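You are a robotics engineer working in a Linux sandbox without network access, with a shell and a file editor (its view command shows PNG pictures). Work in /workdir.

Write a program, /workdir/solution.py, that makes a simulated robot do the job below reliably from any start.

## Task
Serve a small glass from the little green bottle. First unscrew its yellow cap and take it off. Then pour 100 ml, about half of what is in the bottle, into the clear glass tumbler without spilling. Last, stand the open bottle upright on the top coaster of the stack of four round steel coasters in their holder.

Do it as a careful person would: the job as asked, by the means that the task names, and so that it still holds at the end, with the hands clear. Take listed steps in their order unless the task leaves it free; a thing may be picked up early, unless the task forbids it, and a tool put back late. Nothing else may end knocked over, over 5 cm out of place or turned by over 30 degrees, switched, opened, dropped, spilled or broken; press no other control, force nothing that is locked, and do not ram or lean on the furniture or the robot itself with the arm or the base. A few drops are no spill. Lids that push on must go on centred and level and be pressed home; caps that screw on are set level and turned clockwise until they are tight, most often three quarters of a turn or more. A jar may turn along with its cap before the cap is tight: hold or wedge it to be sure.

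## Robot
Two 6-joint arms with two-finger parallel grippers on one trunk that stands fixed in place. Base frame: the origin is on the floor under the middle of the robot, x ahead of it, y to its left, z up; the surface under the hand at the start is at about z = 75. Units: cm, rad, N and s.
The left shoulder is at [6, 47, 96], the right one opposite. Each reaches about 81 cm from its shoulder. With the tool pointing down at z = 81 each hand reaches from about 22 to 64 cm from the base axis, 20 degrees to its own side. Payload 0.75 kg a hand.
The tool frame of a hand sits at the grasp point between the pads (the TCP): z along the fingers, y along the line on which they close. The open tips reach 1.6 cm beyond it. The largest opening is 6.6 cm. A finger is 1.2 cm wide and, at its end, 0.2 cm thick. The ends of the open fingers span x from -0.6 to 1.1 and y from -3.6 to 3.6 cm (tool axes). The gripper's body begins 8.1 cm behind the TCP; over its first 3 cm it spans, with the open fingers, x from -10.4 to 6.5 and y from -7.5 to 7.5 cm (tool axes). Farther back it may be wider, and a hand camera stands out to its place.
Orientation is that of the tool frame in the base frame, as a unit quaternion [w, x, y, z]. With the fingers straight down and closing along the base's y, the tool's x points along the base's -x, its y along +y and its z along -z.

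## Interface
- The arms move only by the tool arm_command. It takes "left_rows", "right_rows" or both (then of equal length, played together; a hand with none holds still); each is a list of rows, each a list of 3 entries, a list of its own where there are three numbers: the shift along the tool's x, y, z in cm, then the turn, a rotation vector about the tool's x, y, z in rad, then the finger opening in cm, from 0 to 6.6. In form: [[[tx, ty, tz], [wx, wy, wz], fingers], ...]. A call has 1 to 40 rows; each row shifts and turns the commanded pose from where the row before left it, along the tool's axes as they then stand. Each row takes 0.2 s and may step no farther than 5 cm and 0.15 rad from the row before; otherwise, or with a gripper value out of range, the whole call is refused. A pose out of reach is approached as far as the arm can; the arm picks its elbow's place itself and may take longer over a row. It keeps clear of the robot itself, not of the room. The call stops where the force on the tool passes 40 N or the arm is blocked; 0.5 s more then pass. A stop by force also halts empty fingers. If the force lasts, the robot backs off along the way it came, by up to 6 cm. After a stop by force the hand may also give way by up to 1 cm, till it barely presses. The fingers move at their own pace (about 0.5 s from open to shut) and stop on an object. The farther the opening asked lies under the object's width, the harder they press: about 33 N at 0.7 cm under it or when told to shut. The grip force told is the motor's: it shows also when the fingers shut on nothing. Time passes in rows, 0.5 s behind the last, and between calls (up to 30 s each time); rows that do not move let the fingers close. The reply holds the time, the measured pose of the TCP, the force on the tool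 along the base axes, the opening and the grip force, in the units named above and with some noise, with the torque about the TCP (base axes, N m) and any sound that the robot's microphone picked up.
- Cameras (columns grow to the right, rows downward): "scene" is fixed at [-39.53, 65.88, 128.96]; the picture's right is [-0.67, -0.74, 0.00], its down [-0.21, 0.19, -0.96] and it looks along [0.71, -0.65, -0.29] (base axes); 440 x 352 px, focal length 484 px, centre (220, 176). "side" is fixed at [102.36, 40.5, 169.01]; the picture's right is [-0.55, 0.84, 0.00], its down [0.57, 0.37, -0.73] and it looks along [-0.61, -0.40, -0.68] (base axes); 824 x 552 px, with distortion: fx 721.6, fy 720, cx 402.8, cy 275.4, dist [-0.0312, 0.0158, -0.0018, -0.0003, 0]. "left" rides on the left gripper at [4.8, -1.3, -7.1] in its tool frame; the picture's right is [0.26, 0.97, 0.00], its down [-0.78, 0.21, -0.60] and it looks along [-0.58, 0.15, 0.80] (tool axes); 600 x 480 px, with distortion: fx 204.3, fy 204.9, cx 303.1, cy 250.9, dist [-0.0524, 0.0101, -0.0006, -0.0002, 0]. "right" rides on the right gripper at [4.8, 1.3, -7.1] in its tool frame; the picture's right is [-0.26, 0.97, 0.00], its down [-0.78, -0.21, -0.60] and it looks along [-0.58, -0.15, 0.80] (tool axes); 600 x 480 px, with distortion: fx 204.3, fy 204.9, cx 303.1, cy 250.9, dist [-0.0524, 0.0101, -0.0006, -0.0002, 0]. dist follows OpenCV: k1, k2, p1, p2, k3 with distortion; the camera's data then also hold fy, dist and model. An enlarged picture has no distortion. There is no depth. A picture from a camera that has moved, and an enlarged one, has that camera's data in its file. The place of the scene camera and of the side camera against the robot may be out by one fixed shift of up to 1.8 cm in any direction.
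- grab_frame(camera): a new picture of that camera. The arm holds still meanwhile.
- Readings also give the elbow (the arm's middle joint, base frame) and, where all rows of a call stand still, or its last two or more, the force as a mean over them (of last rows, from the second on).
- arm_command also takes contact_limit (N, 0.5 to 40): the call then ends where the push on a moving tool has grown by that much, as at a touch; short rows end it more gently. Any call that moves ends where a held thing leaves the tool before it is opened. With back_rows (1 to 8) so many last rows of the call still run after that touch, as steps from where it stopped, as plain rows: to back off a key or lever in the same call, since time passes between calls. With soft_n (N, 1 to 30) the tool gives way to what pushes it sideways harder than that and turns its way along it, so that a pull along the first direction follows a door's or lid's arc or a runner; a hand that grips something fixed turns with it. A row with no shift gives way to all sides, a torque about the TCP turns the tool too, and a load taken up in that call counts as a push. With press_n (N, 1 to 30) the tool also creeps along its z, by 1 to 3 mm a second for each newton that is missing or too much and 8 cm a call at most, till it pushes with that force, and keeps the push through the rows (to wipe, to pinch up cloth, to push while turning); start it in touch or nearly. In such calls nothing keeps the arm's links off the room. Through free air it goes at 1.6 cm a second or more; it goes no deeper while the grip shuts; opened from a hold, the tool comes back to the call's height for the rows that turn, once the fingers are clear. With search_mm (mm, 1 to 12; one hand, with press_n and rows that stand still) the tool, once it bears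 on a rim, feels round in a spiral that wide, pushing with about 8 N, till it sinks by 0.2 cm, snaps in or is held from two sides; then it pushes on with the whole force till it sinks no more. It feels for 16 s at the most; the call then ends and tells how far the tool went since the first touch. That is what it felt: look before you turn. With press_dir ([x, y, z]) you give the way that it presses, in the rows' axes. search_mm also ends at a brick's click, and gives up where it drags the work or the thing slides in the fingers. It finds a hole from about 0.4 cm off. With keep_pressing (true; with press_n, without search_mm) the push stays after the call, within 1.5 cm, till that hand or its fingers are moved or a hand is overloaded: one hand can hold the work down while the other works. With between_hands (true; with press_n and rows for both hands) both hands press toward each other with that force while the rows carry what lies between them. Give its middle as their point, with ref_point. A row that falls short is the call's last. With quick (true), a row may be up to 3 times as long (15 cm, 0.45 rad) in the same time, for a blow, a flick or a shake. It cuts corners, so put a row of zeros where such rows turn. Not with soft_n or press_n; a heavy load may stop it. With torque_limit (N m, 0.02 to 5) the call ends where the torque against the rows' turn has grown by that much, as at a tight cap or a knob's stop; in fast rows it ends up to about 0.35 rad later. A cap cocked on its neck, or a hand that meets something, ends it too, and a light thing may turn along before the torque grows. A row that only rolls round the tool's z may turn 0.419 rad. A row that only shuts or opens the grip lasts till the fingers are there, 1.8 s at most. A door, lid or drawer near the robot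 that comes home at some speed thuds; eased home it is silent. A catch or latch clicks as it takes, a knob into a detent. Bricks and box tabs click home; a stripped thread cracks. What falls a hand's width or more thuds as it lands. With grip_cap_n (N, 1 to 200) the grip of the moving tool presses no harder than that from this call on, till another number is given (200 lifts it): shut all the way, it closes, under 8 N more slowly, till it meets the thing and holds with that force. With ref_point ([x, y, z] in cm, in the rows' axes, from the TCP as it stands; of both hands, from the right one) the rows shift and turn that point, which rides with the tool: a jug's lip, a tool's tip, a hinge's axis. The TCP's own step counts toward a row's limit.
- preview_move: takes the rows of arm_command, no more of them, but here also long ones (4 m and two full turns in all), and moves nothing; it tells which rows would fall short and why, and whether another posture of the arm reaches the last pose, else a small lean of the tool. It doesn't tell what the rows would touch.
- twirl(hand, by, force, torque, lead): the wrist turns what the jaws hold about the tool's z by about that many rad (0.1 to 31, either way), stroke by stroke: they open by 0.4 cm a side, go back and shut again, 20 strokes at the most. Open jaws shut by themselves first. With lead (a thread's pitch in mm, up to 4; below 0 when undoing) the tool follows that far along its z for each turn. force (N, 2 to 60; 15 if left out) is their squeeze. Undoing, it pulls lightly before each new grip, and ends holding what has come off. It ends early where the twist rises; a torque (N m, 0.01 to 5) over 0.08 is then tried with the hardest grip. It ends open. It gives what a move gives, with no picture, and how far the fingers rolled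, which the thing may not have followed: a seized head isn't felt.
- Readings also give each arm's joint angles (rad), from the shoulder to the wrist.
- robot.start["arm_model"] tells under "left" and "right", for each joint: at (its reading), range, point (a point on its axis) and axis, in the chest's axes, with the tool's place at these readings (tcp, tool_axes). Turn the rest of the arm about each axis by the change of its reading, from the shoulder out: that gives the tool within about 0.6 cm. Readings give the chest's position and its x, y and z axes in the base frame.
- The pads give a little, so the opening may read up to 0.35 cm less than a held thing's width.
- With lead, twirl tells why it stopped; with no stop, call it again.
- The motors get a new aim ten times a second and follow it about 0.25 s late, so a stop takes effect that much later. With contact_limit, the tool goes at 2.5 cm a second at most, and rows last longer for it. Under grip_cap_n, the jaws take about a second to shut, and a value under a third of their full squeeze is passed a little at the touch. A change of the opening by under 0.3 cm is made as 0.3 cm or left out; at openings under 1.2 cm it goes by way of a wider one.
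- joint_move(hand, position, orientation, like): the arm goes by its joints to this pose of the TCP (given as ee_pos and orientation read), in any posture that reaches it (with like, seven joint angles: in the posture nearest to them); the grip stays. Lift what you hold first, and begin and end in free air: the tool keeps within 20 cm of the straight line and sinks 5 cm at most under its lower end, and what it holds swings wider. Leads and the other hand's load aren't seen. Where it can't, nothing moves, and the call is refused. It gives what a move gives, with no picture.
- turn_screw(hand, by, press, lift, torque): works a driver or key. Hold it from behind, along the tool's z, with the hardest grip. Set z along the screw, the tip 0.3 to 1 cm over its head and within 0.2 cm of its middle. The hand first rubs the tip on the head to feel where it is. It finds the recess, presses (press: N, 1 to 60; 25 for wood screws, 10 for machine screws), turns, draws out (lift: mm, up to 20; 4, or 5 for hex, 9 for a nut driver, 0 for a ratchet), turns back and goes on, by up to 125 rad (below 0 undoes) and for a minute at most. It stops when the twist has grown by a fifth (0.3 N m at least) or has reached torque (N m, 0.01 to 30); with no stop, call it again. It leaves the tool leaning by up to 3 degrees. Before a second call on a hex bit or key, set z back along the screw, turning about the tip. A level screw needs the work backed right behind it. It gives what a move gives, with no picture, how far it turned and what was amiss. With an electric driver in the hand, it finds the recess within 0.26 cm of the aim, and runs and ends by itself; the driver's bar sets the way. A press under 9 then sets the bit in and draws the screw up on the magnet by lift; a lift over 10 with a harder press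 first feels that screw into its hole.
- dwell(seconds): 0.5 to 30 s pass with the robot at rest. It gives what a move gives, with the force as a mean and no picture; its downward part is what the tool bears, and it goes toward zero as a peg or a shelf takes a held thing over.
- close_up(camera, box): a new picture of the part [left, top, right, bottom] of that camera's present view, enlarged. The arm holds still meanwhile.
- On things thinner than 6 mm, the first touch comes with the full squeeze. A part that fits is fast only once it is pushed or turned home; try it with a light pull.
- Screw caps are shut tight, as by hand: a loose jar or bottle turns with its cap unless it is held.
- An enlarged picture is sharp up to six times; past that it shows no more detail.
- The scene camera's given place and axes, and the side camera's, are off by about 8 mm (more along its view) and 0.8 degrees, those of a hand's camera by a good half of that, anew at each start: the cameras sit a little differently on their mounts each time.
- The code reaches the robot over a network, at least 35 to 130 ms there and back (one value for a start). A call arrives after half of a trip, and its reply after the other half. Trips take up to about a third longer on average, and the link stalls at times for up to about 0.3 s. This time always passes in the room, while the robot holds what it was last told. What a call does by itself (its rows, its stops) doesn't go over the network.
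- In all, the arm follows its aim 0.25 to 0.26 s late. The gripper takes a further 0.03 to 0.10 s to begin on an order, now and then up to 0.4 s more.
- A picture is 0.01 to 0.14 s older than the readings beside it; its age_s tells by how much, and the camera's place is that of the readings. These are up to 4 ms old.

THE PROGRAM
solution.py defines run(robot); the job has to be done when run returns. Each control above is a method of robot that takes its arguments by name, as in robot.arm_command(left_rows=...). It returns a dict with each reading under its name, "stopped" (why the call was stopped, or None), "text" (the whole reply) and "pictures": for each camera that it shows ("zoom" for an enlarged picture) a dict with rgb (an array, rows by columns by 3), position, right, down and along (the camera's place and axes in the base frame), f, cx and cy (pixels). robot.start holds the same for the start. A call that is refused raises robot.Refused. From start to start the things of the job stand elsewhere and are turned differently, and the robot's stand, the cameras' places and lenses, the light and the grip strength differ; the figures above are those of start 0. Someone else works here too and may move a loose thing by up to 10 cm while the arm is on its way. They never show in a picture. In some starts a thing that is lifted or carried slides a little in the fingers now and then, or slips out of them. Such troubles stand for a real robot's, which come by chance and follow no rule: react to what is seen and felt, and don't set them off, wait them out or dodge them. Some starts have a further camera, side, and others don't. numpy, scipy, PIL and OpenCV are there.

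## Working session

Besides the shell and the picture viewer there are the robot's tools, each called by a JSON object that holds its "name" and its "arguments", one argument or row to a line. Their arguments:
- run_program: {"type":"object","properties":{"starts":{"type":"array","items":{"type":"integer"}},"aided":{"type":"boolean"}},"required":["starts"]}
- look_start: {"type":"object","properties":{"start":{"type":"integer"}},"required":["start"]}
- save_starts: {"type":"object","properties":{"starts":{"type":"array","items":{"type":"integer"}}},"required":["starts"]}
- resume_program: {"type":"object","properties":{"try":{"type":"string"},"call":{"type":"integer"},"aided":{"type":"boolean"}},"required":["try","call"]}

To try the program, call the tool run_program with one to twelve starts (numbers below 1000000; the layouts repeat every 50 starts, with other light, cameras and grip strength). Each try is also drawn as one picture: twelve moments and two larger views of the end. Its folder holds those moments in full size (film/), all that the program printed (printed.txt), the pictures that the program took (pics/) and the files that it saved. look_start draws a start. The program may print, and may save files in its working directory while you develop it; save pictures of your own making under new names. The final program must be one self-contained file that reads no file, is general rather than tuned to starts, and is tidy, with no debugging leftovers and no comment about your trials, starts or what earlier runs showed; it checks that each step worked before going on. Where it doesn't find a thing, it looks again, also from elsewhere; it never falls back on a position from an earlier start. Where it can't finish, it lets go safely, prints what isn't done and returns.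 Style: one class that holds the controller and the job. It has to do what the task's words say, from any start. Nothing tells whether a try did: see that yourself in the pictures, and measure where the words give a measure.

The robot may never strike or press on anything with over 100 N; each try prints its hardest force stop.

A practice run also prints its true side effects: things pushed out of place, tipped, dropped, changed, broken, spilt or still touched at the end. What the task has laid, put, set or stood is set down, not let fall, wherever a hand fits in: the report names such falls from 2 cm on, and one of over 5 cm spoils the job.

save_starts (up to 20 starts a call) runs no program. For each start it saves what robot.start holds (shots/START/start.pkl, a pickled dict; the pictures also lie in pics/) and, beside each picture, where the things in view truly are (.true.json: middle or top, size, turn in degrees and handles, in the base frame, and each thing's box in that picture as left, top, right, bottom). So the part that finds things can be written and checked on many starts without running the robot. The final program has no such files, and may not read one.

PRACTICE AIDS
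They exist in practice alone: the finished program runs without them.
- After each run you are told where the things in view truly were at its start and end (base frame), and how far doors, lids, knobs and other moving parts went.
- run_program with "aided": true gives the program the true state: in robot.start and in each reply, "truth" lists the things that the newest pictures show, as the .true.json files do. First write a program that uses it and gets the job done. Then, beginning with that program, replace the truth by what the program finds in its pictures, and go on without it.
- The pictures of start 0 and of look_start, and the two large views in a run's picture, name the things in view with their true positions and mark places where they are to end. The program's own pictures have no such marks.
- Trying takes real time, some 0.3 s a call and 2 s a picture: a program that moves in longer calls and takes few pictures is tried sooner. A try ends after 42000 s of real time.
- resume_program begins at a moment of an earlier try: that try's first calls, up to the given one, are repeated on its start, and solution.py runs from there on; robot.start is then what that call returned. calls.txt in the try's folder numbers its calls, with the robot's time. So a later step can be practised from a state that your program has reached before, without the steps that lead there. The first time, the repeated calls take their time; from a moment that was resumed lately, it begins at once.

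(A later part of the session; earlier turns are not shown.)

```bash
cd /workdir && cat src/00_head.py src/10_vision.py
```

```text
"""Uncaps the green bottle, pours 100 ml into the tumbler and stands the bottle on the coasters.

The left hand holds the bottle from the side. The right hand unscrews the cap and then serves as
the eye. The hands' true angles are several degrees from their readings, so every fine move rests
on shapes fitted to the hand cameras' pictures, compared within one picture. Units: cm, rad, s.
"""
from itertools import product
from types import SimpleNamespace as Record

import cv2
import numpy as np
from scipy.spatial.transform import Rotation

deg = np.radians
UP = np.array([0.0, 0.0, 1.0])
TABLE_Z = 75.0
WORK_AREA = ((20.0, 74.0), (-27.0, 33.0))
SERVING_ML = 100.0

JOINTS = [0, 1, 3, 4, 5, 6]
FRICTION = deg([0.12, 0.75, 0.4, 0.3, 0.3, 0.3])  # how far a moving joint trails its aim
OPEN = 6.6
GRIP_HEIGHT, GRIP_PITCH = 7.6, deg(12)  # of the left hand on the bottle
CAP_HEIGHT, CAP_ROLL = 15.3, 2.85  # of the right hand on the cap
TOP_DOWN_REACH = 54.0

REST = {"left": np.array([28.0, 18.0, 108.0]), "right": np.array([28.0, -20.0, 108.0])}
LOOKOUTS = [("left", REST["left"]), ("right", REST["right"]), ("right", (46, -26, 108)),
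            ("left", (42, 25, 110)), ("right", (36, -15, 112)), ("right", (56, -24, 110))]
WATCH_FROM = {"tumbler": (25, [262, 250, 238, 272]), "coasters": (33, [245, 230, 260, 275])}  # elevation, azimuths
LEAST_QUALITY = 0.38

# In the tool frame: the outlines of the open fingers and of their cut-outs as the right camera sees
# them, and points on the outside of a hand.
FINGER_EDGES = [[(-1.4, 3.57, -3.1), (-0.12, 3.26, 1.6), (0.91, 3.26, 1.6), (1.72, 4.24, -1.6)],
                [(-0.79, 3.66, -4.0), (0.41, 3.35, -0.4), (1.2, 3.64, -4.0)],
                [(-1.26, -3.41, -3.1), (-0.1, -3.32, 1.6), (0.9, -3.32, 1.6), (1.66, -4.38, -1.6)],
                [(-0.68, -3.54, -4.0), (0.39, -3.36, -0.4), (1.24, -3.48, -4.0)]]
HAND = np.array([(x, side * y, z) for side in (-1, 1) for x, y, z in [
    (0.4, 3.6, 1.6), (1.6, 4.5, -1), (2.3, 5.6, -4), (3, 5.6, -7), (3.5, 7.5, -8.1), (3.5, 7.5, -11),
    (3.5, 4, -10), (-3.5, 7.5, -8.1), (6.5, 2.5, -7), (6.5, 2.5, -10), (6.5, 0, -8.5),
    (-10.4, 2.2, -8.1), (-7, 2.2, -8.1), (3, 3, -15), (3, 3, -20)]])

# Shapes of revolution. profile: (height, radius, colour of the stretch above), circles: further
# edges as (height, radius, thickness).
BODY = [(0.0, 2.25, "green"), (0.25, 2.55, "green"), (0.7, 2.72, "green"), (1.45, 2.83, None),
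        (8.45, 2.83, "green"), (9.1, 2.74, "green"), (10.0, 2.52, "green"), (11.0, 2.16, "green"),
        (11.8, 1.83, "clear"), (12.4, 1.7, "clear"), (12.9, 1.72, "clear"), (13.05, 2.02, "yellow")]
LABEL = [(1.45, 2.83, 0), (8.45, 2.83, 0)]
CAPPED = Record(profile=BODY + [(14.88, 2.02, "yellow"), (15.13, 1.8, "yellow")],
                circles=LABEL, opaque=True)
UNCAPPED = Record(profile=BODY + [(13.45, 2.02, "clear"), (13.5, 1.75, None), (14.8, 1.72, None)],
                  circles=LABEL, opaque=True)
TUMBLER = Record(profile=[(0.0, 3.55, "clear"), (0.6, 3.58, None), (9.1, 3.96, "clear")],
                 circles=[(9.07, 3.84, 0.11), (1.2, 3.3, 0)], opaque=False)
COASTERS = Record(profile=[(0.0, 4.55, None), (0.3, 4.55, "clear"), (0.31, 4.04, None), (3.1, 4.04, "clear")],
                  circles=[(3.1, 4.04, 0), (3.1, 3.44, 0)], opaque=True)
GLASS_FLOOR, GLASS_RIM = 1.2, 9.1
GLASS_RADII = (3.25, 3.65)  # inside, at the floor and at the rim
COLOUR_STEP = {"green": (0.0, 1.0, 0.5), "yellow": (0.2, 0.3, 0.9), None: (0.0, 0.0, 0.0)}


def unit(v):
    v = np.asarray(v, float)
    return v / np.maximum(np.linalg.norm(v, axis=-1, keepdims=True), 1e-9)


def at_height(point, z):
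    return np.array([point[0], point[1], z], float)


def heading(v):
    return np.arctan2(v[1], v[0])


def along(yaw):
    return np.array([np.cos(yaw), np.sin(yaw), 0.0])


def angle(a, b):
    return np.arccos(np.clip(unit(a) @ unit(b), -1, 1))


def rot(vector):
    return Rotation.from_rotvec(np.asarray(vector, float)).as_matrix()


def rotvec(matrix):
    return Rotation.from_matrix(matrix).as_rotvec()


def turn_onto(a, b):
    """The least rotation that takes direction a to direction b."""
    return rot(unit(np.cross(a, b)) * angle(a, b))


def distance(a, b):
    """Distance over the table, heights aside."""
    return np.linalg.norm(np.subtract(a, b)[..., :2], axis=-1)


def tool_frame(yaw, pitch, roll=0.0):
    """Tool axes with the fingers pointing along yaw and pitched down; unrolled, the camera is underneath."""
    z = along(yaw) * np.cos(pitch) - UP * np.sin(pitch)
    y = along(yaw + np.pi / 2)
    return np.column_stack([np.cross(y, z), y, z]) @ rot(UP * roll)


def facing(look, turn=0.0):
    """Tool axes that put a direction in the free part of the camera's view, under the fingers."""
    return tool_frame(heading(look) + turn, deg(4) - np.arcsin(unit(look)[2]))


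def project(pic, points):
    """Pixels of base-frame points in a picture."""
    d = np.asarray(points, float) - pic["position"]
    depth = np.maximum(d @ pic["along"], 0.5)
    x, y = d @ pic["right"] / depth, d @ pic["down"] / depth
    if "dist" in pic:
        k1, k2, p1, p2, k3 = pic["dist"]
        r = np.minimum(x * x + y * y, 5.0)
        gain = 1 + k1 * r + k2 * r ** 2 + k3 * r ** 3
        x, y = (x * gain + 2 * p1 * x * y + p2 * (r + 2 * x * x),
                y * gain + 2 * p2 * x * y + p1 * (r + 2 * y * y))
    return np.stack([pic["cx"] - 0.5 + pic["f"] * x, pic["cy"] - 0.5 + pic.get("fy", pic["f"]) * y], -1)


def in_picture(pic, pixels, margin=2):
    height, width = pic["rgb"].shape[:2]
    return ((pixels > margin) & (pixels < np.array([width, height]) - 1 - margin)).all(-1)


def colours(pic):
    """Per pixel: brightness, green over red and green over blue, as logarithms."""
    if "colours" not in pic:
        r, g, b = cv2.split(np.log(cv2.GaussianBlur(pic["rgb"].astype(np.float32), (0, 0), 0.8) + 10))
        pic["colours"] = cv2.merge([(r + g + b) * 0.25, g - r, g - b])
    return pic["colours"]


def sample(image, pixels):
    pixels = pixels.astype(np.float32)
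    return cv2.remap(image, pixels[..., 0], pixels[..., 1], cv2.INTER_LINEAR, borderMode=cv2.BORDER_REPLICATE)


def outline(shape, foot, axis, eye, spacing=0.3):
    """Points of the shape's visible edges, their outward normals and the colour step expected."""
    heights, radii = np.array([row[:2] for row in shape.profile]).T
    eye_z = (eye - foot) @ axis
    towards = eye - foot - eye_z * axis
    eye_r = np.linalg.norm(towards)
    basis = np.array([unit(towards), np.cross(axis, unit(towards)), axis])
    slopes = np.r_[-np.pi / 2, np.arctan2(-np.diff(radii), np.diff(heights)), np.pi / 2]
    parts = []

    def add(z, r, t, lean, colour, shift=0.0):
        z, r, t, lean = np.broadcast_arrays(z, r, t, lean)
        normal = np.c_[np.cos(t) * np.cos(lean), np.sin(t) * np.cos(lean), np.sin(lean)]
        point = np.c_[r * np.cos(t), r * np.sin(t), z] + shift * normal
        parts.append(np.c_[point, normal, np.tile(COLOUR_STEP[colour], (len(t), 1))])

    def circle(z, r):
        t = np.linspace(-np.pi, np.pi, int(2 * np.pi * r / spacing), endpoint=False)
        return t, np.arctan((r - eye_r * np.cos(t)) / (eye_z - z + 1e-9))

    for k, (z, r, colour) in enumerate(shape.profile):
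        if colour == "clear":
            continue
        t, lean = circle(z, r)
        on_corner = (lean > slopes[k]) & (lean < slopes[k + 1])
        add(z, r, t[on_corner], lean[on_corner], colour)
        if k + 1 < len(heights):
            steps = max(1, round((heights[k + 1] - z) / spacing))
            zs = z + (np.arange(steps) + 0.5) / steps * (heights[k + 1] - z)
            rs = np.interp(zs, heights, radii)
            cosine = (rs + np.tan(slopes[k + 1]) * (zs - eye_z)) / eye_r
            seen = np.abs(cosine) < 1
            for side in (-1, 1):
                add(zs[seen], rs[seen], side * np.arccos(cosine[seen]), slopes[k + 1], colour)
    for z, r, thickness in shape.circles:
        t, lean = circle(z, r)
        for shift in {-thickness, thickness}:
            add(z, r, t, lean, None, shift)
    edges = np.vstack(parts)
    if shape.opaque:
        way = unit(np.array([eye_r, 0, eye_z]) - edges[:, :3])
        ray = edges[:, None, :3] + way[:, None] * np.linspace(0.3, 14, 50)[:, None]
        inside = np.hypot(ray[..., 0], ray[..., 1]) < np.interp(ray[..., 2], heights, radii, 0, 0) - 0.03
        edges = edges[~inside.any(1)]
    return foot + edges[:, :3] @ basis, edges[:, 3:6] @ basis, edges[:, 6:]


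def edge_candidates(pic, points, normals, steps, reach):
    """For each point the clearest edges along its normal: offsets (cm) and strengths (0 to 1)."""
    pixels = project(pic, points)
    shifts = [project(pic, points + 0.05 * v) - pixels for v in (normals, np.cross(normals, unit(points - pic["position"])))]
    tangent = unit(shifts[1])
    across = (shifts[0] - tangent * (shifts[0] * tangent).sum(1, keepdims=True)) / 0.05
    per_cm = np.linalg.norm(across, axis=1)
    span = int(np.clip(reach * np.median(per_cm), 4, 70))
    line = pixels[:, None] + np.arange(-span, span + 1)[:, None] * unit(across)[:, None]
    values = np.mean([sample(colours(pic), line + k * tangent[:, None]) for k in (-4, -2, 0, 2, 4)], 0)
    step = values[:, :-2] - values[:, 2:]
    coloured = steps.any(1)[:, None]
    strength = np.linalg.norm(step, axis=2) * np.where(coloured, 0.35, 1.0)
    strength += np.maximum(0, (step * steps[:, None]).sum(2))
    before, middle, after = strength[:, :-2], strength[:, 1:-1], strength[:, 2:]
    peak = (middle > before) & (middle >= after) & in_picture(pic, line[:, 2:-2])
    place = np.arange(2 - span, span - 1) + (after - before) / (2 * np.maximum(2 * middle - before - after, 1e-6))
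    best = np.argsort(-middle * peak, axis=1)[:, :6]
    height = np.take_along_axis(middle * peak, best, 1) ** 2
    offsets = np.clip(np.take_along_axis(place, best, 1), -span, span) / per_cm[:, None]
    return offsets, height / (height + 0.1 ** 2), per_cm


def best_match(jacobian, offsets, strengths, coarse, fine, starts):
    """The parameters (unit normal a priori) that lay most points on edges, and the points' merits."""
    count = jacobian.shape[1]
    x = np.random.default_rng(0).normal(size=(starts, count))
    x[0] = 0
    widths = np.repeat(np.geomspace(coarse, fine, 7), 2)
    for width in widths:
        miss = offsets - (x @ jacobian.T)[..., None]
        merit = strengths * np.exp(-0.5 * (miss / width) ** 2)
        weight = merit / (merit.sum(2, keepdims=True) + 0.4) / (3 * width) ** 2
        system = (jacobian.T * weight.sum(2)[:, None]) @ jacobian + np.eye(count)
        x += np.linalg.solve(system, ((weight * miss).sum(2) @ jacobian - x)[..., None])[..., 0]
    merit = (strengths * np.exp(-0.5 * ((offsets - (x @ jacobian.T)[..., None]) / fine) ** 2)).max(2)
    winner = np.argmax(merit.sum(1) - 0.5 * (x ** 2).sum(1))
    return x[winner], merit[winner]


def fit_shape(pic, shape, foot, axis, slack=0.7, lean=deg(5)):
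    """Fits a shape's foot and axis to a picture, starting within about slack and lean of them."""
    half = shape.profile[-1][0] / 2
    middle, quality = foot + half * axis, 0.0
    for scale, starts in ((1.0, 80), (0.5, 30), (0.25, 1)):
        points, normals, steps = outline(shape, middle - half * axis, axis, pic["position"])
        seen = in_picture(pic, project(pic, points))
        if seen.mean() < 0.5:
            return Record(foot=foot, axis=axis, quality=0.0)
        points, normals, steps = points[seen], normals[seen], steps[seen]
        view = middle - pic["position"]
        deep = max(0.05 * np.linalg.norm(view), slack)
        shifts = scale * (slack * np.eye(3) + (deep - slack) * np.outer(unit(view), unit(view)))
        turns = scale * lean * turn_onto(UP, axis)[:, :2]
        jacobian = np.c_[normals @ shifts, np.cross(points - middle, normals) @ turns]
        offsets, strengths, per_cm = edge_candidates(pic, points, normals, steps, scale * 2.5 * slack)
        fine = max(0.04, 0.8 / np.median(per_cm))
        x, merit = best_match(jacobian, offsets, strengths, max(fine, 0.4 * scale * slack), fine, starts)
        middle, axis = middle + shifts @ x[:3], rot(turns @ x[3:]) @ axis
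        quality = merit.mean() * min(1.0, seen.mean() / 0.8)
    return Record(foot=middle - half * axis, axis=axis, quality=quality)


def likely_places(pic, shape, near=None, axis=UP, count=3):
    """Feet, on the table as a somewhat tilted camera sees it, where edges run like the shape's outline."""
    if "grain" not in pic:
        gx, gy = (cv2.Sobel(colours(pic), cv2.CV_32F, *order) / 4 for order in ((1, 0), (0, 1)))
        energy = (gx * gx + gy * gy).sum(2)
        grain = cv2.merge([(gx * gx - gy * gy).sum(2), (2 * gx * gy).sum(2)]) / (energy + 0.05 ** 2)[..., None]
        pic["grain"] = cv2.GaussianBlur(grain, (0, 0), pic["f"] / 160)
    area = WORK_AREA if near is None else [(v - 4, v + 4.1) for v in near[:2]]
    found = []
    for x, y in product(np.arange(*area[0], 4), np.arange(*area[1], 4)):
        foot = np.array([x, y, TABLE_Z if near is None else near[2]])
        view = foot + axis * shape.profile[-1][0] / 2 - pic["position"]
        if not in_picture(pic, project(pic, pic["position"] + view), -0.1 * pic["f"]):
            continue
        points, normals, _ = outline(shape, foot, axis, pic["position"], 0.7)
        tangents = np.cross(normals, unit(points - pic["position"]))
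        run = project(pic, points + 0.05 * tangents) - project(pic, points)
        turn = 2 * np.arctan2(run[:, 0], -run[:, 1])
        step, side = 0.01 * np.linalg.norm(view), unit(np.cross(view, UP))
        shifts = np.array(list(product(np.arange(-2.4, 2.5, step), step * np.arange(-12, 13))))
        shifts = shifts @ [side, np.cross(side, unit(view))]
        pixels = project(pic, points + shifts[:, None])
        agreement = (sample(pic["grain"], pixels) * np.c_[np.cos(turn), np.sin(turn)]).sum(2)
        score = (agreement * in_picture(pic, pixels)).mean(1)
        found.append((score.max(), foot + shifts[score.argmax()]))
    places = []
    for score, foot in sorted(found, key=lambda entry: -entry[0]):
        if all(angle(foot - pic["position"], other - pic["position"]) > 0.05 for _, other in places):
            places.append((score, foot))
    return places[:count]


def find_shape(pics, shape, near=None, axis=UP):
    """The good fits of a shape in these pictures, the best first."""
    guesses = [(score, foot, pic) for pic in pics for score, foot in likely_places(pic, shape, near, axis)]
    guesses.sort(key=lambda guess: -guess[0])
    fits = [fit_shape(pic, shape, foot, axis, 0.8) for _, foot, pic in guesses[:8]]
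    return sorted((fit for fit in fits if fit.quality > LEAST_QUALITY), key=lambda fit: -fit.quality)


def juice_volume(pic, glass):
    """Millilitres in the fitted tumbler, from the height up to which juice hides its far wall."""
    side = unit(np.cross(glass.axis, glass.foot - pic["position"]))
    turns = np.linspace(-1.0, 1.0, 31)
    outward = np.outer(np.cos(turns), np.cross(side, glass.axis)) + np.outer(np.sin(turns), side)
    heights = np.arange(GLASS_FLOOR, GLASS_RIM, 0.02)
    radii = np.interp(heights, (GLASS_FLOOR, GLASS_RIM), GLASS_RADII)
    wall = glass.foot + np.outer(heights, glass.axis) + outward[:, None] * radii[:, None]
    juice = sample(colours(pic), project(pic, wall))[..., 2] > 1.1
    level = int(np.median(np.cumsum(juice - 0.5, axis=1).argmax(1)))
    return 0.02 * np.pi * (radii[:level] ** 2).sum()


def fit_mount(pic, position, axes):
    """The camera's shift on its mount (tool axes) that lays the open fingers' edges on the picture's."""
    points, tangents = [], []
    side = np.sign((pic["position"] - position) @ axes[:, 1])
    for edge in FINGER_EDGES:
        corners = position + np.multiply(edge, [1, side, 1]) @ axes.T
        for a, b in zip(corners, corners[1:]):
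            stretch = np.linspace(a, b, int(3 * np.linalg.norm(b - a)) + 7)[1:-1]
            points += list(stretch)
            tangents += [b - a] * len(stretch)
    points, shift = np.array(points), np.zeros(3)
    spread = np.eye(3) + np.outer(axes.T @ pic["along"], axes.T @ pic["along"])
    for slack, starts in ((0.45, 300), (0.1, 1)):
        moved = dict(pic, position=pic["position"] + axes @ shift)
        normals = unit(np.cross(tangents, points - moved["position"]))
        offsets, strengths, _ = edge_candidates(moved, points, normals, 0 * points, 3.5 * slack)
        x, merit = best_match(-slack * normals @ axes @ spread, offsets, strengths, 0.5 * slack, 0.04, starts)
        shift += slack * spread @ x
    return shift, merit.mean()
```

```bash
cd /workdir && cat src/15_arm.py src/20_core.py
```

```text
def arm_geometry(start, hand):
    """Shoulder, link lengths and limits; joints count as yaw, lift, elbow, twist, bend and roll."""
    model = start["arm_model"][hand]
    points, axes = np.array(model["point"]), np.array(model["axis"])
    links = np.diff([points[1], points[3], points[5], model["tcp"]], axis=0)
    signs = np.sign([axes[0] @ UP, 1, 1, axes[4] @ links[1], 1, axes[6] @ links[2]])
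    crook = angle(links[0], UP) * np.sign(links[0] @ links[1]) - model["at"][1]
    zero = np.array([0, crook, -crook, 0, 0, 0])
    limits = np.array(model["range"])[JOINTS] + zero[:, None]
    limits[2, 0] = 0.55  # with a straighter elbow, friction alone reads as an overload
    return Record(shoulder=points[1] + start["chest position"], lengths=np.linalg.norm(links, axis=1),
                  signs=signs, zero=zero, low=limits[:, 0], high=limits[:, 1], twist=deg(40) * (hand == "right"))


def forward(arm, q):
    """Position and axes of the tool at these joint angles."""
    upper = rot(UP * q[0]) @ rot([0, q[1], 0])
    fore = upper @ rot([0, q[2], 0])
    axes = fore @ rot(UP * q[3]) @ rot([0, q[4], 0]) @ rot(UP * q[5])
    return arm.shoulder + arm.lengths @ np.array([upper[:, 2], fore[:, 2], axes[:, 2]]), axes


def inverse(arm, position, axes):
    """Joint angles for a pose, with the forearm within a right angle of its usual twist."""
    upper, fore, hand = arm.lengths
    wrist = position - hand * axes[:, 2] - arm.shoulder
    elbow = np.arccos(np.clip((wrist @ wrist - upper ** 2 - fore ** 2) / (2 * upper * fore), -1, 1))
    lift = angle(wrist, UP) - np.arctan2(fore * np.sin(elbow), upper + fore * np.cos(elbow))
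    rest = (rot(UP * heading(wrist)) @ rot([0, lift + elbow, 0]) @ rot(UP * arm.twist)).T @ axes
    x, y, z = rest[:, 2]
    twist = np.arctan(x * y / (x * x + 1e-5))
    bend = np.arctan2(x * np.cos(twist) + y * np.sin(twist), z)
    roll = heading(((rot(UP * twist) @ rot([0, bend, 0])).T @ rest)[:, 0])
    return np.array([heading(wrist), lift, elbow, arm.twist + twist, bend, roll])


def in_range(arm, q, margin=0.03):
    return bool(np.all((q > arm.low + margin) & (q < arm.high - margin)))


class Job:
    """The controller of both arms and their cameras, and the steps of the job."""

    def __init__(self, robot):
        self.robot = robot
        self.reading = robot.start
        self.arms = {hand: arm_geometry(robot.start, hand) for hand in ("left", "right")}
        for hand, arm in self.arms.items():
            arm.aim, arm.slack, arm.opening = self.joints(hand), np.zeros(6), OPEN
            arm.lens, arm.mount, arm.mount_merit = None, np.zeros(3), 0.0
        self.shapes = {"bottle": CAPPED, "coasters": COASTERS, "tumbler": TUMBLER}
        self.places = {}
        self.held_axis = None  # in the left tool frame, while the bottle is held
        self.served = 0.0

    # ---- Readings and moves

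    def call(self, name, **arguments):
        reply = getattr(self.robot, name)(**arguments)
        if "left_ee_pos" in reply:
            self.reading = reply
        return reply

    def pose(self, hand):
        w, x, y, z = self.reading[hand + "_orientation"]
        return np.array(self.reading[hand + "_ee_pos"], float), Rotation.from_quat([x, y, z, w]).as_matrix()

    def position(self, hand):
        return self.pose(hand)[0]

    def joints(self, hand):
        arm = self.arms[hand]
        return np.array(self.reading[hand + "_joint angles"])[JOINTS] * arm.signs + arm.zero

    def width(self, hand):
        return self.reading[hand + "_gripper_width"]

    def bearing(self, hand, position):
        """The yaw that keeps a hand at this position in the plane of its arm."""
        return heading(position - self.arms[hand].shoulder)

    def radial(self, hand, position, pitch, roll=0.0):
        return position, tool_frame(self.bearing(hand, position), pitch, roll)

    def reachable(self, hand, position, axes):
        return in_range(self.arms[hand], inverse(self.arms[hand], position, axes))

    def send(self, hand, aims):
        """Commands a run of joint aims as rows; tells whether they all ran."""
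        arm, rows, ends = self.arms[hand], [], []
        position, axes = forward(arm, arm.aim)
        for before, aim in zip([arm.aim] + aims, aims):
            goal, goal_axes = forward(arm, aim)
            parts = int(max(np.linalg.norm(goal - position) / 4.5, np.linalg.norm(rotvec(axes.T @ goal_axes)) / 0.14)) + 1
            for q in np.linspace(before, aim, parts + 1)[1:]:
                goal, goal_axes = forward(arm, q)
                rows.append([(axes.T @ (goal - position)).tolist(), rotvec(axes.T @ goal_axes).tolist(), arm.opening])
                ends.append(q)
                position, axes = goal, goal_axes
        for first in range(0, len(rows), 40):
            reply = self.call("arm_command", **{hand + "_rows": rows[first:first + 40]})
            arm.aim = ends[:first + 40][-1]
            if reply["stopped"] or "short" in reply["text"]:
                arm.aim, arm.slack = self.joints(hand), np.zeros(6)
                return False
        return True

    def follow(self, hand, way):
        """Leads the readings through joint angles: each aim runs ahead by the joint's friction and sag."""
        arm, aims = self.arms[hand], []
        here = self.joints(hand)
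        sag = arm.aim - here - arm.slack
        for q in way:
            arm.slack = np.clip(arm.slack + 4 * (q - here), -FRICTION, FRICTION)
            aims.append(q + arm.slack + sag)
            here = q
        return self.send(hand, aims)

    def go(self, hand, *poses, pace=2.5):
        """Moves smoothly through the poses at about pace cm a row."""
        arm = self.arms[hand]
        way = np.array([self.joints(hand)] + [inverse(arm, *pose) for pose in poses])
        if not all(in_range(arm, q, 0) for q in way[1:]):
            raise RuntimeError(f"the {hand} hand cannot reach {np.round(poses[-1][0])}")
        places = np.array([forward(arm, q)[0] for q in way])
        effort = np.maximum(np.linalg.norm(np.diff(places, axis=0), axis=1), 25 * np.abs(np.diff(way, axis=0)).max(1))
        effort = np.r_[0, np.cumsum(effort + 1e-6)]
        share = np.linspace(0, 1, int(1.25 * effort[-1] / pace) + 2)[1:]
        share -= 0.5 * np.sin(2 * np.pi * share) / (2 * np.pi)
        way = np.column_stack([np.interp(share * effort[-1], effort, column) for column in way.T])
        for _ in range(4):
            arrived = self.follow(hand, way)
            self.check_hold()
            if arrived:
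                return
            way = way[np.argmin(np.linalg.norm(way - self.joints(hand), axis=1)):]
        raise RuntimeError(f"the {hand} arm is blocked")

    def settle(self, hand, position, axes, within=0.25, pace=1.5):
        for _ in range(4):
            self.go(hand, (position, axes), pace=pace)
            now, now_axes = self.pose(hand)
            if max(np.linalg.norm(now - position), 12 * np.linalg.norm(rotvec(now_axes.T @ axes))) < within:
                return

    def shift(self, hand, by, pace=1.5):
        position, axes = self.pose(hand)
        self.go(hand, (position + by / 2, axes), (position + by, axes), pace=pace)

    def fingers(self, hand, opening, rows=3):
        self.arms[hand].opening = opening
        self.send(hand, [self.arms[hand].aim] * rows)

    def lower(self, hand, depth, give):
        """Lowers the hand until it has stood still for give cm of its aim's way down."""
        start, axes = self.pose(hand)
        lost = 0.0
        while lost < give:
            height = self.position(hand)[2]
            if height < start[2] - depth:
                raise RuntimeError("there is nothing underneath to set it on")
            self.follow(hand, [inverse(self.arms[hand], at_height(start, height - 0.6), axes)])
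            sunk = height - self.position(hand)[2]
            lost = lost + 0.6 - sunk if sunk < 0.3 else 0.0

    def check_hold(self):
        if self.held_axis is not None and self.width("left") < 4.5:
            self.held_axis = None
            raise RuntimeError("the bottle has slipped out of the fingers")

    # ---- Seeing

    def picture(self, hand, box=None):
        reply = self.call("close_up", camera=hand, box=box) if box else self.call("grab_frame", camera=hand)
        pic = {key: np.asarray(value) for key, value in reply["pictures"]["zoom" if box else hand].items()}
        arm, (position, axes) = self.arms[hand], self.pose(hand)
        if not box:
            arm.lens = dict(pic, position=axes.T @ (pic["position"] - position),
                            **{key: axes.T @ pic[key] for key in ("right", "down", "along")})
            if self.width(hand) > OPEN - 0.15:
                shift, merit = fit_mount(pic, position, axes)
                if merit > arm.mount_merit:
                    arm.mount, arm.mount_merit = shift, merit
        return dict(pic, position=pic["position"] + axes @ arm.mount)

    def close_up(self, hand, centre, radius):
        """An enlarged picture of a ball in the room, or as much of it as is in view."""
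        lens, (position, axes) = self.arms[hand].lens, self.pose(hand)
        centre = axes.T @ (centre - position) - self.arms[hand].mount
        turns = np.linspace(0, 2 * np.pi, 16)
        ring = np.c_[np.cos(turns), np.sin(turns), 0 * turns] @ turn_onto(UP, centre - lens["position"]).T
        size = np.array(lens["rgb"].shape[1::-1])
        pixels = np.clip(project(lens, centre + radius * ring), 0, size)
        half = size * np.clip((np.ptp(pixels, axis=0) / size).max(), 1 / 6, 1) / 2
        middle = np.clip((pixels.min(0) + pixels.max(0)) / 2, half, size - half)
        return self.picture(hand, [int(v) for v in np.r_[middle - half, middle + half]])
```

```bash
cd /workdir && cat src/30_job.py src/90_dev.py exp2.py
```

```text
    def standing(self, hand, name, pics, near=None):
        """The fits of a thing that stand upright on the table, each with its place once it is levelled."""
        position = self.position(hand)
        fits = find_shape(pics, self.shapes[name], near)
        for fit in fits:
            fit.place = position + turn_onto(fit.axis, UP) @ (fit.foot - position)
        return [fit for fit in fits if abs(fit.place[2] - TABLE_Z) < 2.5 and angle(fit.axis, UP) < deg(10)]

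    def sight(self, hand, name):
        """Looks closely at where a thing stood; gives its fit, or None."""
        place, half = self.places[name], self.shapes[name].profile[-1][0] / 2
        fits = self.standing(hand, name, [self.close_up(hand, place + half * UP, half + 7)], place)
        if fits:
            self.places[name] = at_height(fits[0].place, TABLE_Z)
        return fits[0] if fits else None

    def expect(self, hand, name):
        fit = self.sight(hand, name)
        if fit is None:
            raise RuntimeError(f"the {hand} hand does not see the {name} where expected")
        return fit

    def survey(self):
        """Looks from one lookout after another until two of them agree on each thing's place."""
        holding = self.held_axis is not None
        seen = {name: [] for name in self.shapes if not (holding and name == "bottle")}
        middle = at_height(np.mean(WORK_AREA, axis=1), TABLE_Z + 5)
        for hand, position in LOOKOUTS:
            if holding and hand == "left":
                continue
            self.go(hand, (np.array(position, float), facing(middle - position)), pace=3.5)
            self.picture(hand)
            pics = [self.close_up(hand, middle + (x, y, 0), 17) for x, y in product((-10, 10), (-11, 11))]
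            for name in list(seen):
                fits = self.standing(hand, name, pics)
                pairs = [pair for pair in product(fits, seen[name]) if distance(pair[0].place, pair[1].place) < 4.5]
                seen[name] += fits
                if pairs:
                    one, other = max(pairs, key=lambda pair: pair[0].quality + pair[1].quality)
                    self.places[name] = at_height((one.place + other.place) / 2, TABLE_Z)
                    del seen[name]
            if not seen:
                return
        raise RuntimeError("cannot find the " + " or the ".join(seen))

    def watch(self, name):
        """Brings the right camera to a place from which it sees a thing well; gives the thing's fit."""
        elevation, azimuths = WATCH_FROM[name]
        self.arms["right"].opening = OPEN
        for azimuth in azimuths:
            back = along(deg(azimuth)) * np.cos(deg(elevation)) + UP * np.sin(deg(elevation))
            axes = facing(-back, deg(13))
            position = self.places[name] + 7 * UP + 31 * back - axes @ self.arms["right"].lens["position"]
            if self.reachable("right", position, axes) and self.reachable("right", position + 6 * UP, axes):
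                self.go("right", (position + 6 * UP, axes), (position, axes), pace=3.5)
                fit = self.sight("right", name)
                if fit:
                    return fit
        raise RuntimeError(f"the right hand does not see the {name} where expected")

    def compare(self, name, thing):
        """Fits the held bottle beside a thing, and corrects the hold and the thing's place by what is seen."""
        position, axes = self.pose("left")
        level, axis = turn_onto(thing.axis, UP), axes @ self.held_axis
        foot = thing.foot + level.T @ (position - GRIP_HEIGHT * axis - self.places[name])
        pic = self.close_up("right", foot + GRIP_HEIGHT * level.T @ axis, 12)
        fits = find_shape([pic], self.shapes["bottle"], foot, level.T @ axis)
        if not fits:
            raise RuntimeError("the right hand does not see the bottle")
        axis = level @ fits[0].axis
        self.held_axis = axes.T @ axis
        self.places[name] = position - GRIP_HEIGHT * axis - level @ (fits[0].foot - thing.foot)

    def refit(self, name, fit):
        """Fits a thing anew where the right camera has just seen it."""
        pic = self.close_up("right", fit.foot + 4 * fit.axis, 9)
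        fit = fit_shape(pic, self.shapes[name], fit.foot, fit.axis, 0.3, deg(1.5))
        if fit.quality < 0.7 * LEAST_QUALITY:
            raise RuntimeError(f"the right hand has lost sight of the {name}")
        return fit

    # ---- Planning

    def clearance(self, poses, names, points=HAND):
        """The least gap between points that ride on a hand and the named things, up to 3 cm."""
        points = np.vstack([position + points @ axes.T for position, axes in poses])
        gaps = [3.0]
        for name in names:
            heights, radii = np.array([row[:2] for row in self.shapes[name].profile]).T
            place = self.places[name]
            gaps += list(np.maximum(distance(points, place) - radii.max(), points[:, 2] - place[2] - heights[-1] - 0.5))
        return min(gaps)

    def side_grip(self, place, run_up):
        """The merit and yaw of the best way for the left hand to hold the bottle at a place."""
        grip, options = place + GRIP_HEIGHT * UP, [(-np.inf, 0.0)]
        for turn in deg(np.arange(-50, 51, 5)):
            yaw = self.bearing("left", place) + turn
            axes = tool_frame(yaw, GRIP_PITCH)
            poses = [(grip - back * axes[:, 2], axes) for back in np.linspace(0, run_up, 4)]
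            if all(self.reachable("left", *pose) for pose in poses):
                options.append((self.clearance(poses, ("tumbler", "coasters")) - 2 * abs(turn), yaw))
        return max(options)

    def work_spot(self):
        """A free place among the things where one hand can hold the bottle and the other reach its cap."""
        bottle, tumbler, coasters = (self.places[name] for name in ("bottle", "tumbler", "coasters"))
        centre = (bottle + tumbler + coasters) / 3
        spots = [bottle] + [centre + (x, y, 0) for x, y in product(np.arange(-20, 21, 1.5), repeat=2)]
        spots = [spot for spot in spots if distance(spot, self.arms["right"].shoulder) < TOP_DOWN_REACH
                 and distance(spot, tumbler) > 12 and distance(spot, coasters) > 10]
        spots.sort(key=lambda spot: distance(spot, centre) * (spot is not bottle))
        if not spots:
            raise RuntimeError("there is no free place to open the bottle")
        return max(spots[:15], key=lambda spot: self.side_grip(spot, 0)[0] - 0.3 * distance(spot, centre) * (spot is not bottle))

    def holding(self, position, tilt=0.0, yaw=None):
        """The left hand's pose that has the bottle upright, or tipped to the hand's left."""
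        yaw = self.bearing("left", position) if yaw is None else yaw
        return position, tool_frame(yaw, np.arcsin(-self.held_axis[2]), -heading(-self.held_axis) - tilt)

    def pouring(self, tilt):
        """The left hand's pose that has the bottle's lip over the tumbler, as near its middle as the arm reaches."""
        rim = self.places["tumbler"] + GLASS_RIM * UP
        height = np.interp(tilt, deg([0, 30, 45, 60]), [10.5, 7.5, 5.0, 3.8])
        yaw = self.bearing("left", rim) - np.arcsin(7.5 / distance(rim, self.arms["left"].shoulder))
        for ahead in np.arange(1.1, -0.8, -0.2):
            pose = self.holding(rim + height * UP - 7.5 * along(yaw + np.pi / 2) + ahead * along(yaw), tilt)
            if self.reachable("left", *pose):
                return pose
        raise RuntimeError("the tumbler is out of reach")

    # ---- Steps

    def take_bottle(self):
        """Grips the bottle from the side, looking again after each stretch of the way in."""
        self.arms["left"].opening = OPEN
        place = self.places["bottle"]
        above = place + 21 * UP - 12 * along(self.bearing("left", place))
        self.go("left", self.radial("left", above, deg(45)), pace=3.5)
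        self.expect("left", "bottle")
        for name in ("tumbler", "coasters"):
            self.sight("left", name)
        place = self.places["bottle"]
        merit, yaw = self.side_grip(place, 9)
        if merit < -2:
            raise RuntimeError("there is no room to grip the bottle")
        axes = tool_frame(yaw, GRIP_PITCH)
        start = place + GRIP_HEIGHT * UP - 9 * axes[:, 2]
        above = start + 12 * UP
        self.go("left", self.radial("left", above, GRIP_PITCH), (above, axes), (start, axes))
        for back in (5.5, 3.0, -0.3):
            fit = self.expect("left", "bottle")
            grip = fit.place + GRIP_HEIGHT * UP
            if np.linalg.norm(np.cross(grip - self.position("left"), axes[:, 2])) > back / 2 + 1:
                raise RuntimeError("the bottle is not in front of the fingers")
            self.settle("left", grip - back * axes[:, 2], turn_onto(UP, fit.axis) @ axes)
        self.fingers("left", 4.0, 4)
        if not 4.6 < self.width("left") < 5.9:
            raise RuntimeError("the fingers have missed the bottle")
        self.held_axis = self.pose("left")[1].T @ UP

    def carry(self, goal, yaw=None):
        """Takes the upright bottle to a place for the hand, no higher than it takes to clear the other things."""
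        position, axes = self.pose("left")
        yaws = np.linspace(heading(axes[:, 2]), self.bearing("left", goal) if yaw is None else yaw, 9)
        load = np.vstack([HAND] + [2.8 * along(turn)[[2, 0, 1]] - height * self.held_axis
                                   for turn in np.arange(0, 6, 0.8) for height in (GRIP_HEIGHT, 0)])
        for lift in (3, 7, 13):
            height = max(goal[2], TABLE_Z + GRIP_HEIGHT + lift)
            way = [self.holding(at_height(point, height), yaw=yaw) for point, yaw in zip(np.linspace(position, goal, 9), yaws)]
            if self.clearance(way, ("tumbler", "coasters"), load) > 2:
                break
        if position[2] < height - 1:
            self.settle("left", *way[0], within=1.2, pace=2)
        self.go("left", *way[1:], self.holding(goal, yaw=yaws[-1]), pace=2)

    def stand_at(self, spot):
        """Stands the bottle on the table and keeps hold of it."""
        if distance(self.position("left"), spot) > 2 or self.position("left")[2] > TABLE_Z + GRIP_HEIGHT + 1.5:
            self.carry(spot + (GRIP_HEIGHT + 1.5) * UP, self.side_grip(spot, 0)[1])
            self.lower("left", 4, 1.2)
        self.places["bottle"] = at_height(self.position("left"), TABLE_Z)

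    def grip_cap(self):
        """Lines the right hand up with the bottle's axis from above and shuts it on the cap."""
        self.arms["right"].opening = 5.6
        position, axes = self.radial("right", self.places["bottle"] + (CAP_HEIGHT + 7) * UP, np.pi / 2, CAP_ROLL)
        self.go("right", (position, axes), pace=4)
        for height in (3.2, 0.0):
            fit = self.expect("right", "bottle")
            axes = turn_onto(axes[:, 2], -fit.axis) @ axes
            self.settle("right", fit.foot + (CAP_HEIGHT + height) * fit.axis, axes)
        self.fingers("right", 2.8, 4)
        if not 3.5 < self.width("right") < 4.4:
            raise RuntimeError("the fingers have missed the cap")

    def unscrew(self):
        """Turns the cap as far as the wrist goes; tells whether it then lifts off without the bottle."""
        position, axes = self.pose("right")
        self.go("right", (position - 0.3 * axes[:, 2], axes @ rot(-2 * CAP_ROLL * UP)), pace=4)
        gap = self.position("right")[2] - self.position("left")[2]
        self.shift("right", 3 * UP)
        if self.width("right") > 3.4 and self.position("right")[2] - self.position("left")[2] > gap + 1.5:
            return True
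        self.shift("right", -2 * UP)
        self.fingers("right", 5.2)
        self.shift("right", 6 * UP)
        return False

    def uncap(self):
        self.stand_at(self.work_spot())
        for _ in range(4):
            self.grip_cap()
            if self.unscrew():
                self.shapes["bottle"] = UNCAPPED
                return self.put_cap_down()
        raise RuntimeError("the cap does not come off")

    def put_cap_down(self):
        """Takes the bottle aside and lays the cap where it stood."""
        spot = self.places["bottle"]
        self.shift("right", 7 * UP, pace=2.5)
        self.carry(spot + (GRIP_HEIGHT + 5) * UP - 15 * along(self.bearing("left", spot)))
        self.places["bottle"] = self.position("left") - GRIP_HEIGHT * UP
        low = max((self.radial("right", spot + 2 * UP, np.pi / 2, roll) for roll in np.linspace(-2.4, 2.4, 13)),
                  key=lambda pose: self.clearance([pose], self.places))
        self.go("right", (self.position("right"), low[1]), (spot + 10 * UP, low[1]), (spot + 3.5 * UP, low[1]), pace=3)
        self.lower("right", 4, 0.6)
        self.fingers("right", 5.6)
        self.go("right", (spot + 8 * UP, low[1]), (spot + 25 * UP, low[1]))

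    def pour(self):
        """Tips the bottle over the tumbler by the level that the right camera sees."""
        glass = self.watch("tumbler")
        self.carry(self.pouring(0)[0])
        for tilt in deg([30, 43]):
            self.settle("left", *self.pouring(tilt), within=0.4)
            glass = self.refit("tumbler", glass)
            self.compare("tumbler", glass)
        self.stream(glass)
        self.go("left", self.pouring(deg(25)), self.pouring(0))

    def stand_on_coasters(self):
        """Sets the bottle on the top coaster, lets go and draws the hand away."""
        top = (COASTERS.profile[-1][0] + GRIP_HEIGHT) * UP
        self.carry(self.places["coasters"] + top + 8 * UP)
        stack = self.watch("coasters")
        for height in (3.0, 1.2):
            self.compare("coasters", stack)
            self.settle("left", *self.holding(self.places["coasters"] + top + height * UP))
        self.compare("coasters", stack)
        self.settle("left", *self.holding(self.places["coasters"] + top + 0.8 * UP))
        self.lower("left", 3, 1.2)
        self.compare("coasters", stack)
        position, axes = self.pose("left")
        if np.linalg.norm(position - top - self.places["coasters"]) > 1 or angle(axes @ self.held_axis, UP) > deg(5):
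            raise RuntimeError("the bottle does not stand square on the coaster")
        self.let_go()

    def let_go(self):
        self.held_axis = None
        self.fingers("left", OPEN)
        position, axes = self.pose("left")
        self.go("left", *((position + up * UP - back * axes[:, 2], axes) for up, back in ((2, 1.5), (7, 3.5), (17, 5))), pace=1.5)

import pickle, time, traceback
np.set_printoptions(suppress=True, linewidth=250, precision=2)
class Dev(Job):
    """dev only"""
    def __init__(self, robot):
        self.log = []; self.truth = {}; self.wall = time.time(); self.tag = ''; self.out = open('notes.txt', 'w')
        self.note(robot.start)
        super().__init__(robot)
    def note(self, r):
        for t in r.get('truth', []):
            if t['name'] != 'steel coaster': self.truth[t['name']] = t
    def true(self, name):
        t = self.truth.get({'bottle': 'smoothie bottle', 'coasters': 'coaster holder'}.get(name, name))
        return np.r_[t['centre'][:2], t['foot_top_z'][0]] if t else np.full(3, np.nan)
    def call(self, name, **k):
        r = super().call(name, **k); self.note(r)
        if r.get('stopped') or 'short' in r['text']: self.say('STOP', name, r['stopped'], r['text'][:200].replace('\n', ' '), r.get('left_force'), r.get('right_force'))
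        if 'sound' in r: self.say('SOUND', r['sound'])
        return r
    def picture(self, hand, box=None):
        pic = super().picture(hand, box)
        self.log.append(dict(pic=dict(pic, rgb=cv2.imencode('.png', pic['rgb'])[1]), hand=hand, box=box, tag=self.tag, t=self.reading['t'], truth=dict(self.truth),
                             pose={h: self.pose(h) for h in self.arms}, q={h: self.joints(h) for h in self.arms}, places=dict(self.places), held=self.held_axis))
        return pic
    def say(self, *a):
        print(f"[{self.reading['t']:.1f} w{time.time()-self.wall:.0f} p{len(self.log)}]", *a, file=self.out, flush=True)
    def bottle(self):
        t = self.truth.get('smoothie bottle'); return f"B{t['centre']} tilt {t['tilt']}" if t else ''
    def save(self): pickle.dump(self.log, open('log.pkl', 'wb'))
    def survey(self):
        self.tag = 'survey'; super().survey()
        self.say('survey', *[f"{n} {(self.places[n]-self.true(n))[:2]}" for n in self.places])
    def standing(self, hand, name, pics, near=None):
        fits = super().standing(hand, name, pics, near); self.log[-1].setdefault('fits', []).extend((name, f) for f in fits[:1])
        self.say(' see', hand[0], name, *[f"q{f.quality:.2f} e{f.place-self.true(name)} a{np.degrees(angle(f.axis,UP)):.1f}" for f in fits[:1]], *[f'{f.quality:.2f}' for f in fits[1:]])
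        return fits
    def sight(self, hand, name):
        self.tag = name; return super().sight(hand, name)
    def compare(self, name, thing):
        self.tag = 'cmp'; before = self.places[name], self.held_axis; super().compare(name, thing)
        self.log[-1]['fits'] = [(name, thing), ('bottle', LAST[0])]
        p, R = self.pose('left'); a = R @ self.held_axis; t = self.truth.get('smoothie bottle')
        self.say(' cmp', name, f'q{LAST[0].quality:.2f}', 'dplace', self.places[name] - before[0], f'daxis {np.degrees(angle(before[1], self.held_axis)):.1f} tilt {np.degrees(angle(a, UP)):.1f}', 'mid', p - 0.2 * a - self.places[name],
                 'true', (t['centre'] - self.true(name), t['tilt']) if t else '')
    def refit(self, name, fit):
        self.tag = 'refit'; f = super().refit(name, fit); self.log[-1]['fits'] = [(name, f)]; self.say(' refit', name, f'q{f.quality:.2f}', f.foot - fit.foot, f'{np.degrees(angle(f.axis, fit.axis)):.1f}'); return f
    def fingers(self, hand, opening, rows=3):
        before = self.position(hand); super().fingers(hand, opening, rows)
        self.say(' fingers', hand, opening, self.width(hand), 'at', self.position(hand), 'moved', self.position(hand) - before, self.bottle(), 'lid', self.truth.get('lid', {}).get('centre'))
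    def lower(self, hand, depth, give):
        before = self.position(hand); super().lower(hand, depth, give); self.say(' lower', hand, before, self.position(hand), self.reading[hand + '_force'])
    def side_grip(self, place, run_up):
        r = super().side_grip(place, run_up)
        if run_up: self.say(' side grip', round(r[0], 1), 'turn', round(np.degrees(r[1] - self.bearing('left', place))))
        return r
for _n in 'take_bottle stand_at grip_cap unscrew put_cap_down pour stand_on_coasters let_go watch carry'.split():
    def _wrap(n):
        def f(self, *a, **k):
            r = getattr(Job, n)(self, *a, **k); self.say(n.upper(), r if isinstance(r, bool) else '', 'L', self.position('left'), self.reading['left_force'], 'R', self.position('right'), self.bottle()); return r
        return f
    setattr(Dev, _n, _wrap(_n))
LAST = [None]; _find = find_shape
def find_shape(*a, **k):
    r = _find(*a, **k); LAST[0] = r[0] if r else None; return r
class Dry(Dev):
    def stream(self, glass):
        for t in (60, 82):
            self.go('left', self.pouring(deg(t))); self.compare('tumbler', glass); self.say('q', self.joints('left'), self.reading['left_force'])
        self.go('left', self.pouring(deg(60)), self.pouring(deg(42)))
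def run(robot):
    c=Dry(robot)
    try:
        for h in c.arms: c.picture(h); c.say(h,c.arms[h].mount,round(c.arms[h].mount_merit,2))
        c.survey(); c.take_bottle(); c.stand_at(c.work_spot()); c.grip_cap(); c.picture('right'); c.fingers('right',5.6); c.shift('right',10*UP)
        c.pour(); c.stand_on_coasters(); c.picture('right')
    except Exception: c.say(traceback.format_exc()); print('FAILED')
    finally: c.save()
```

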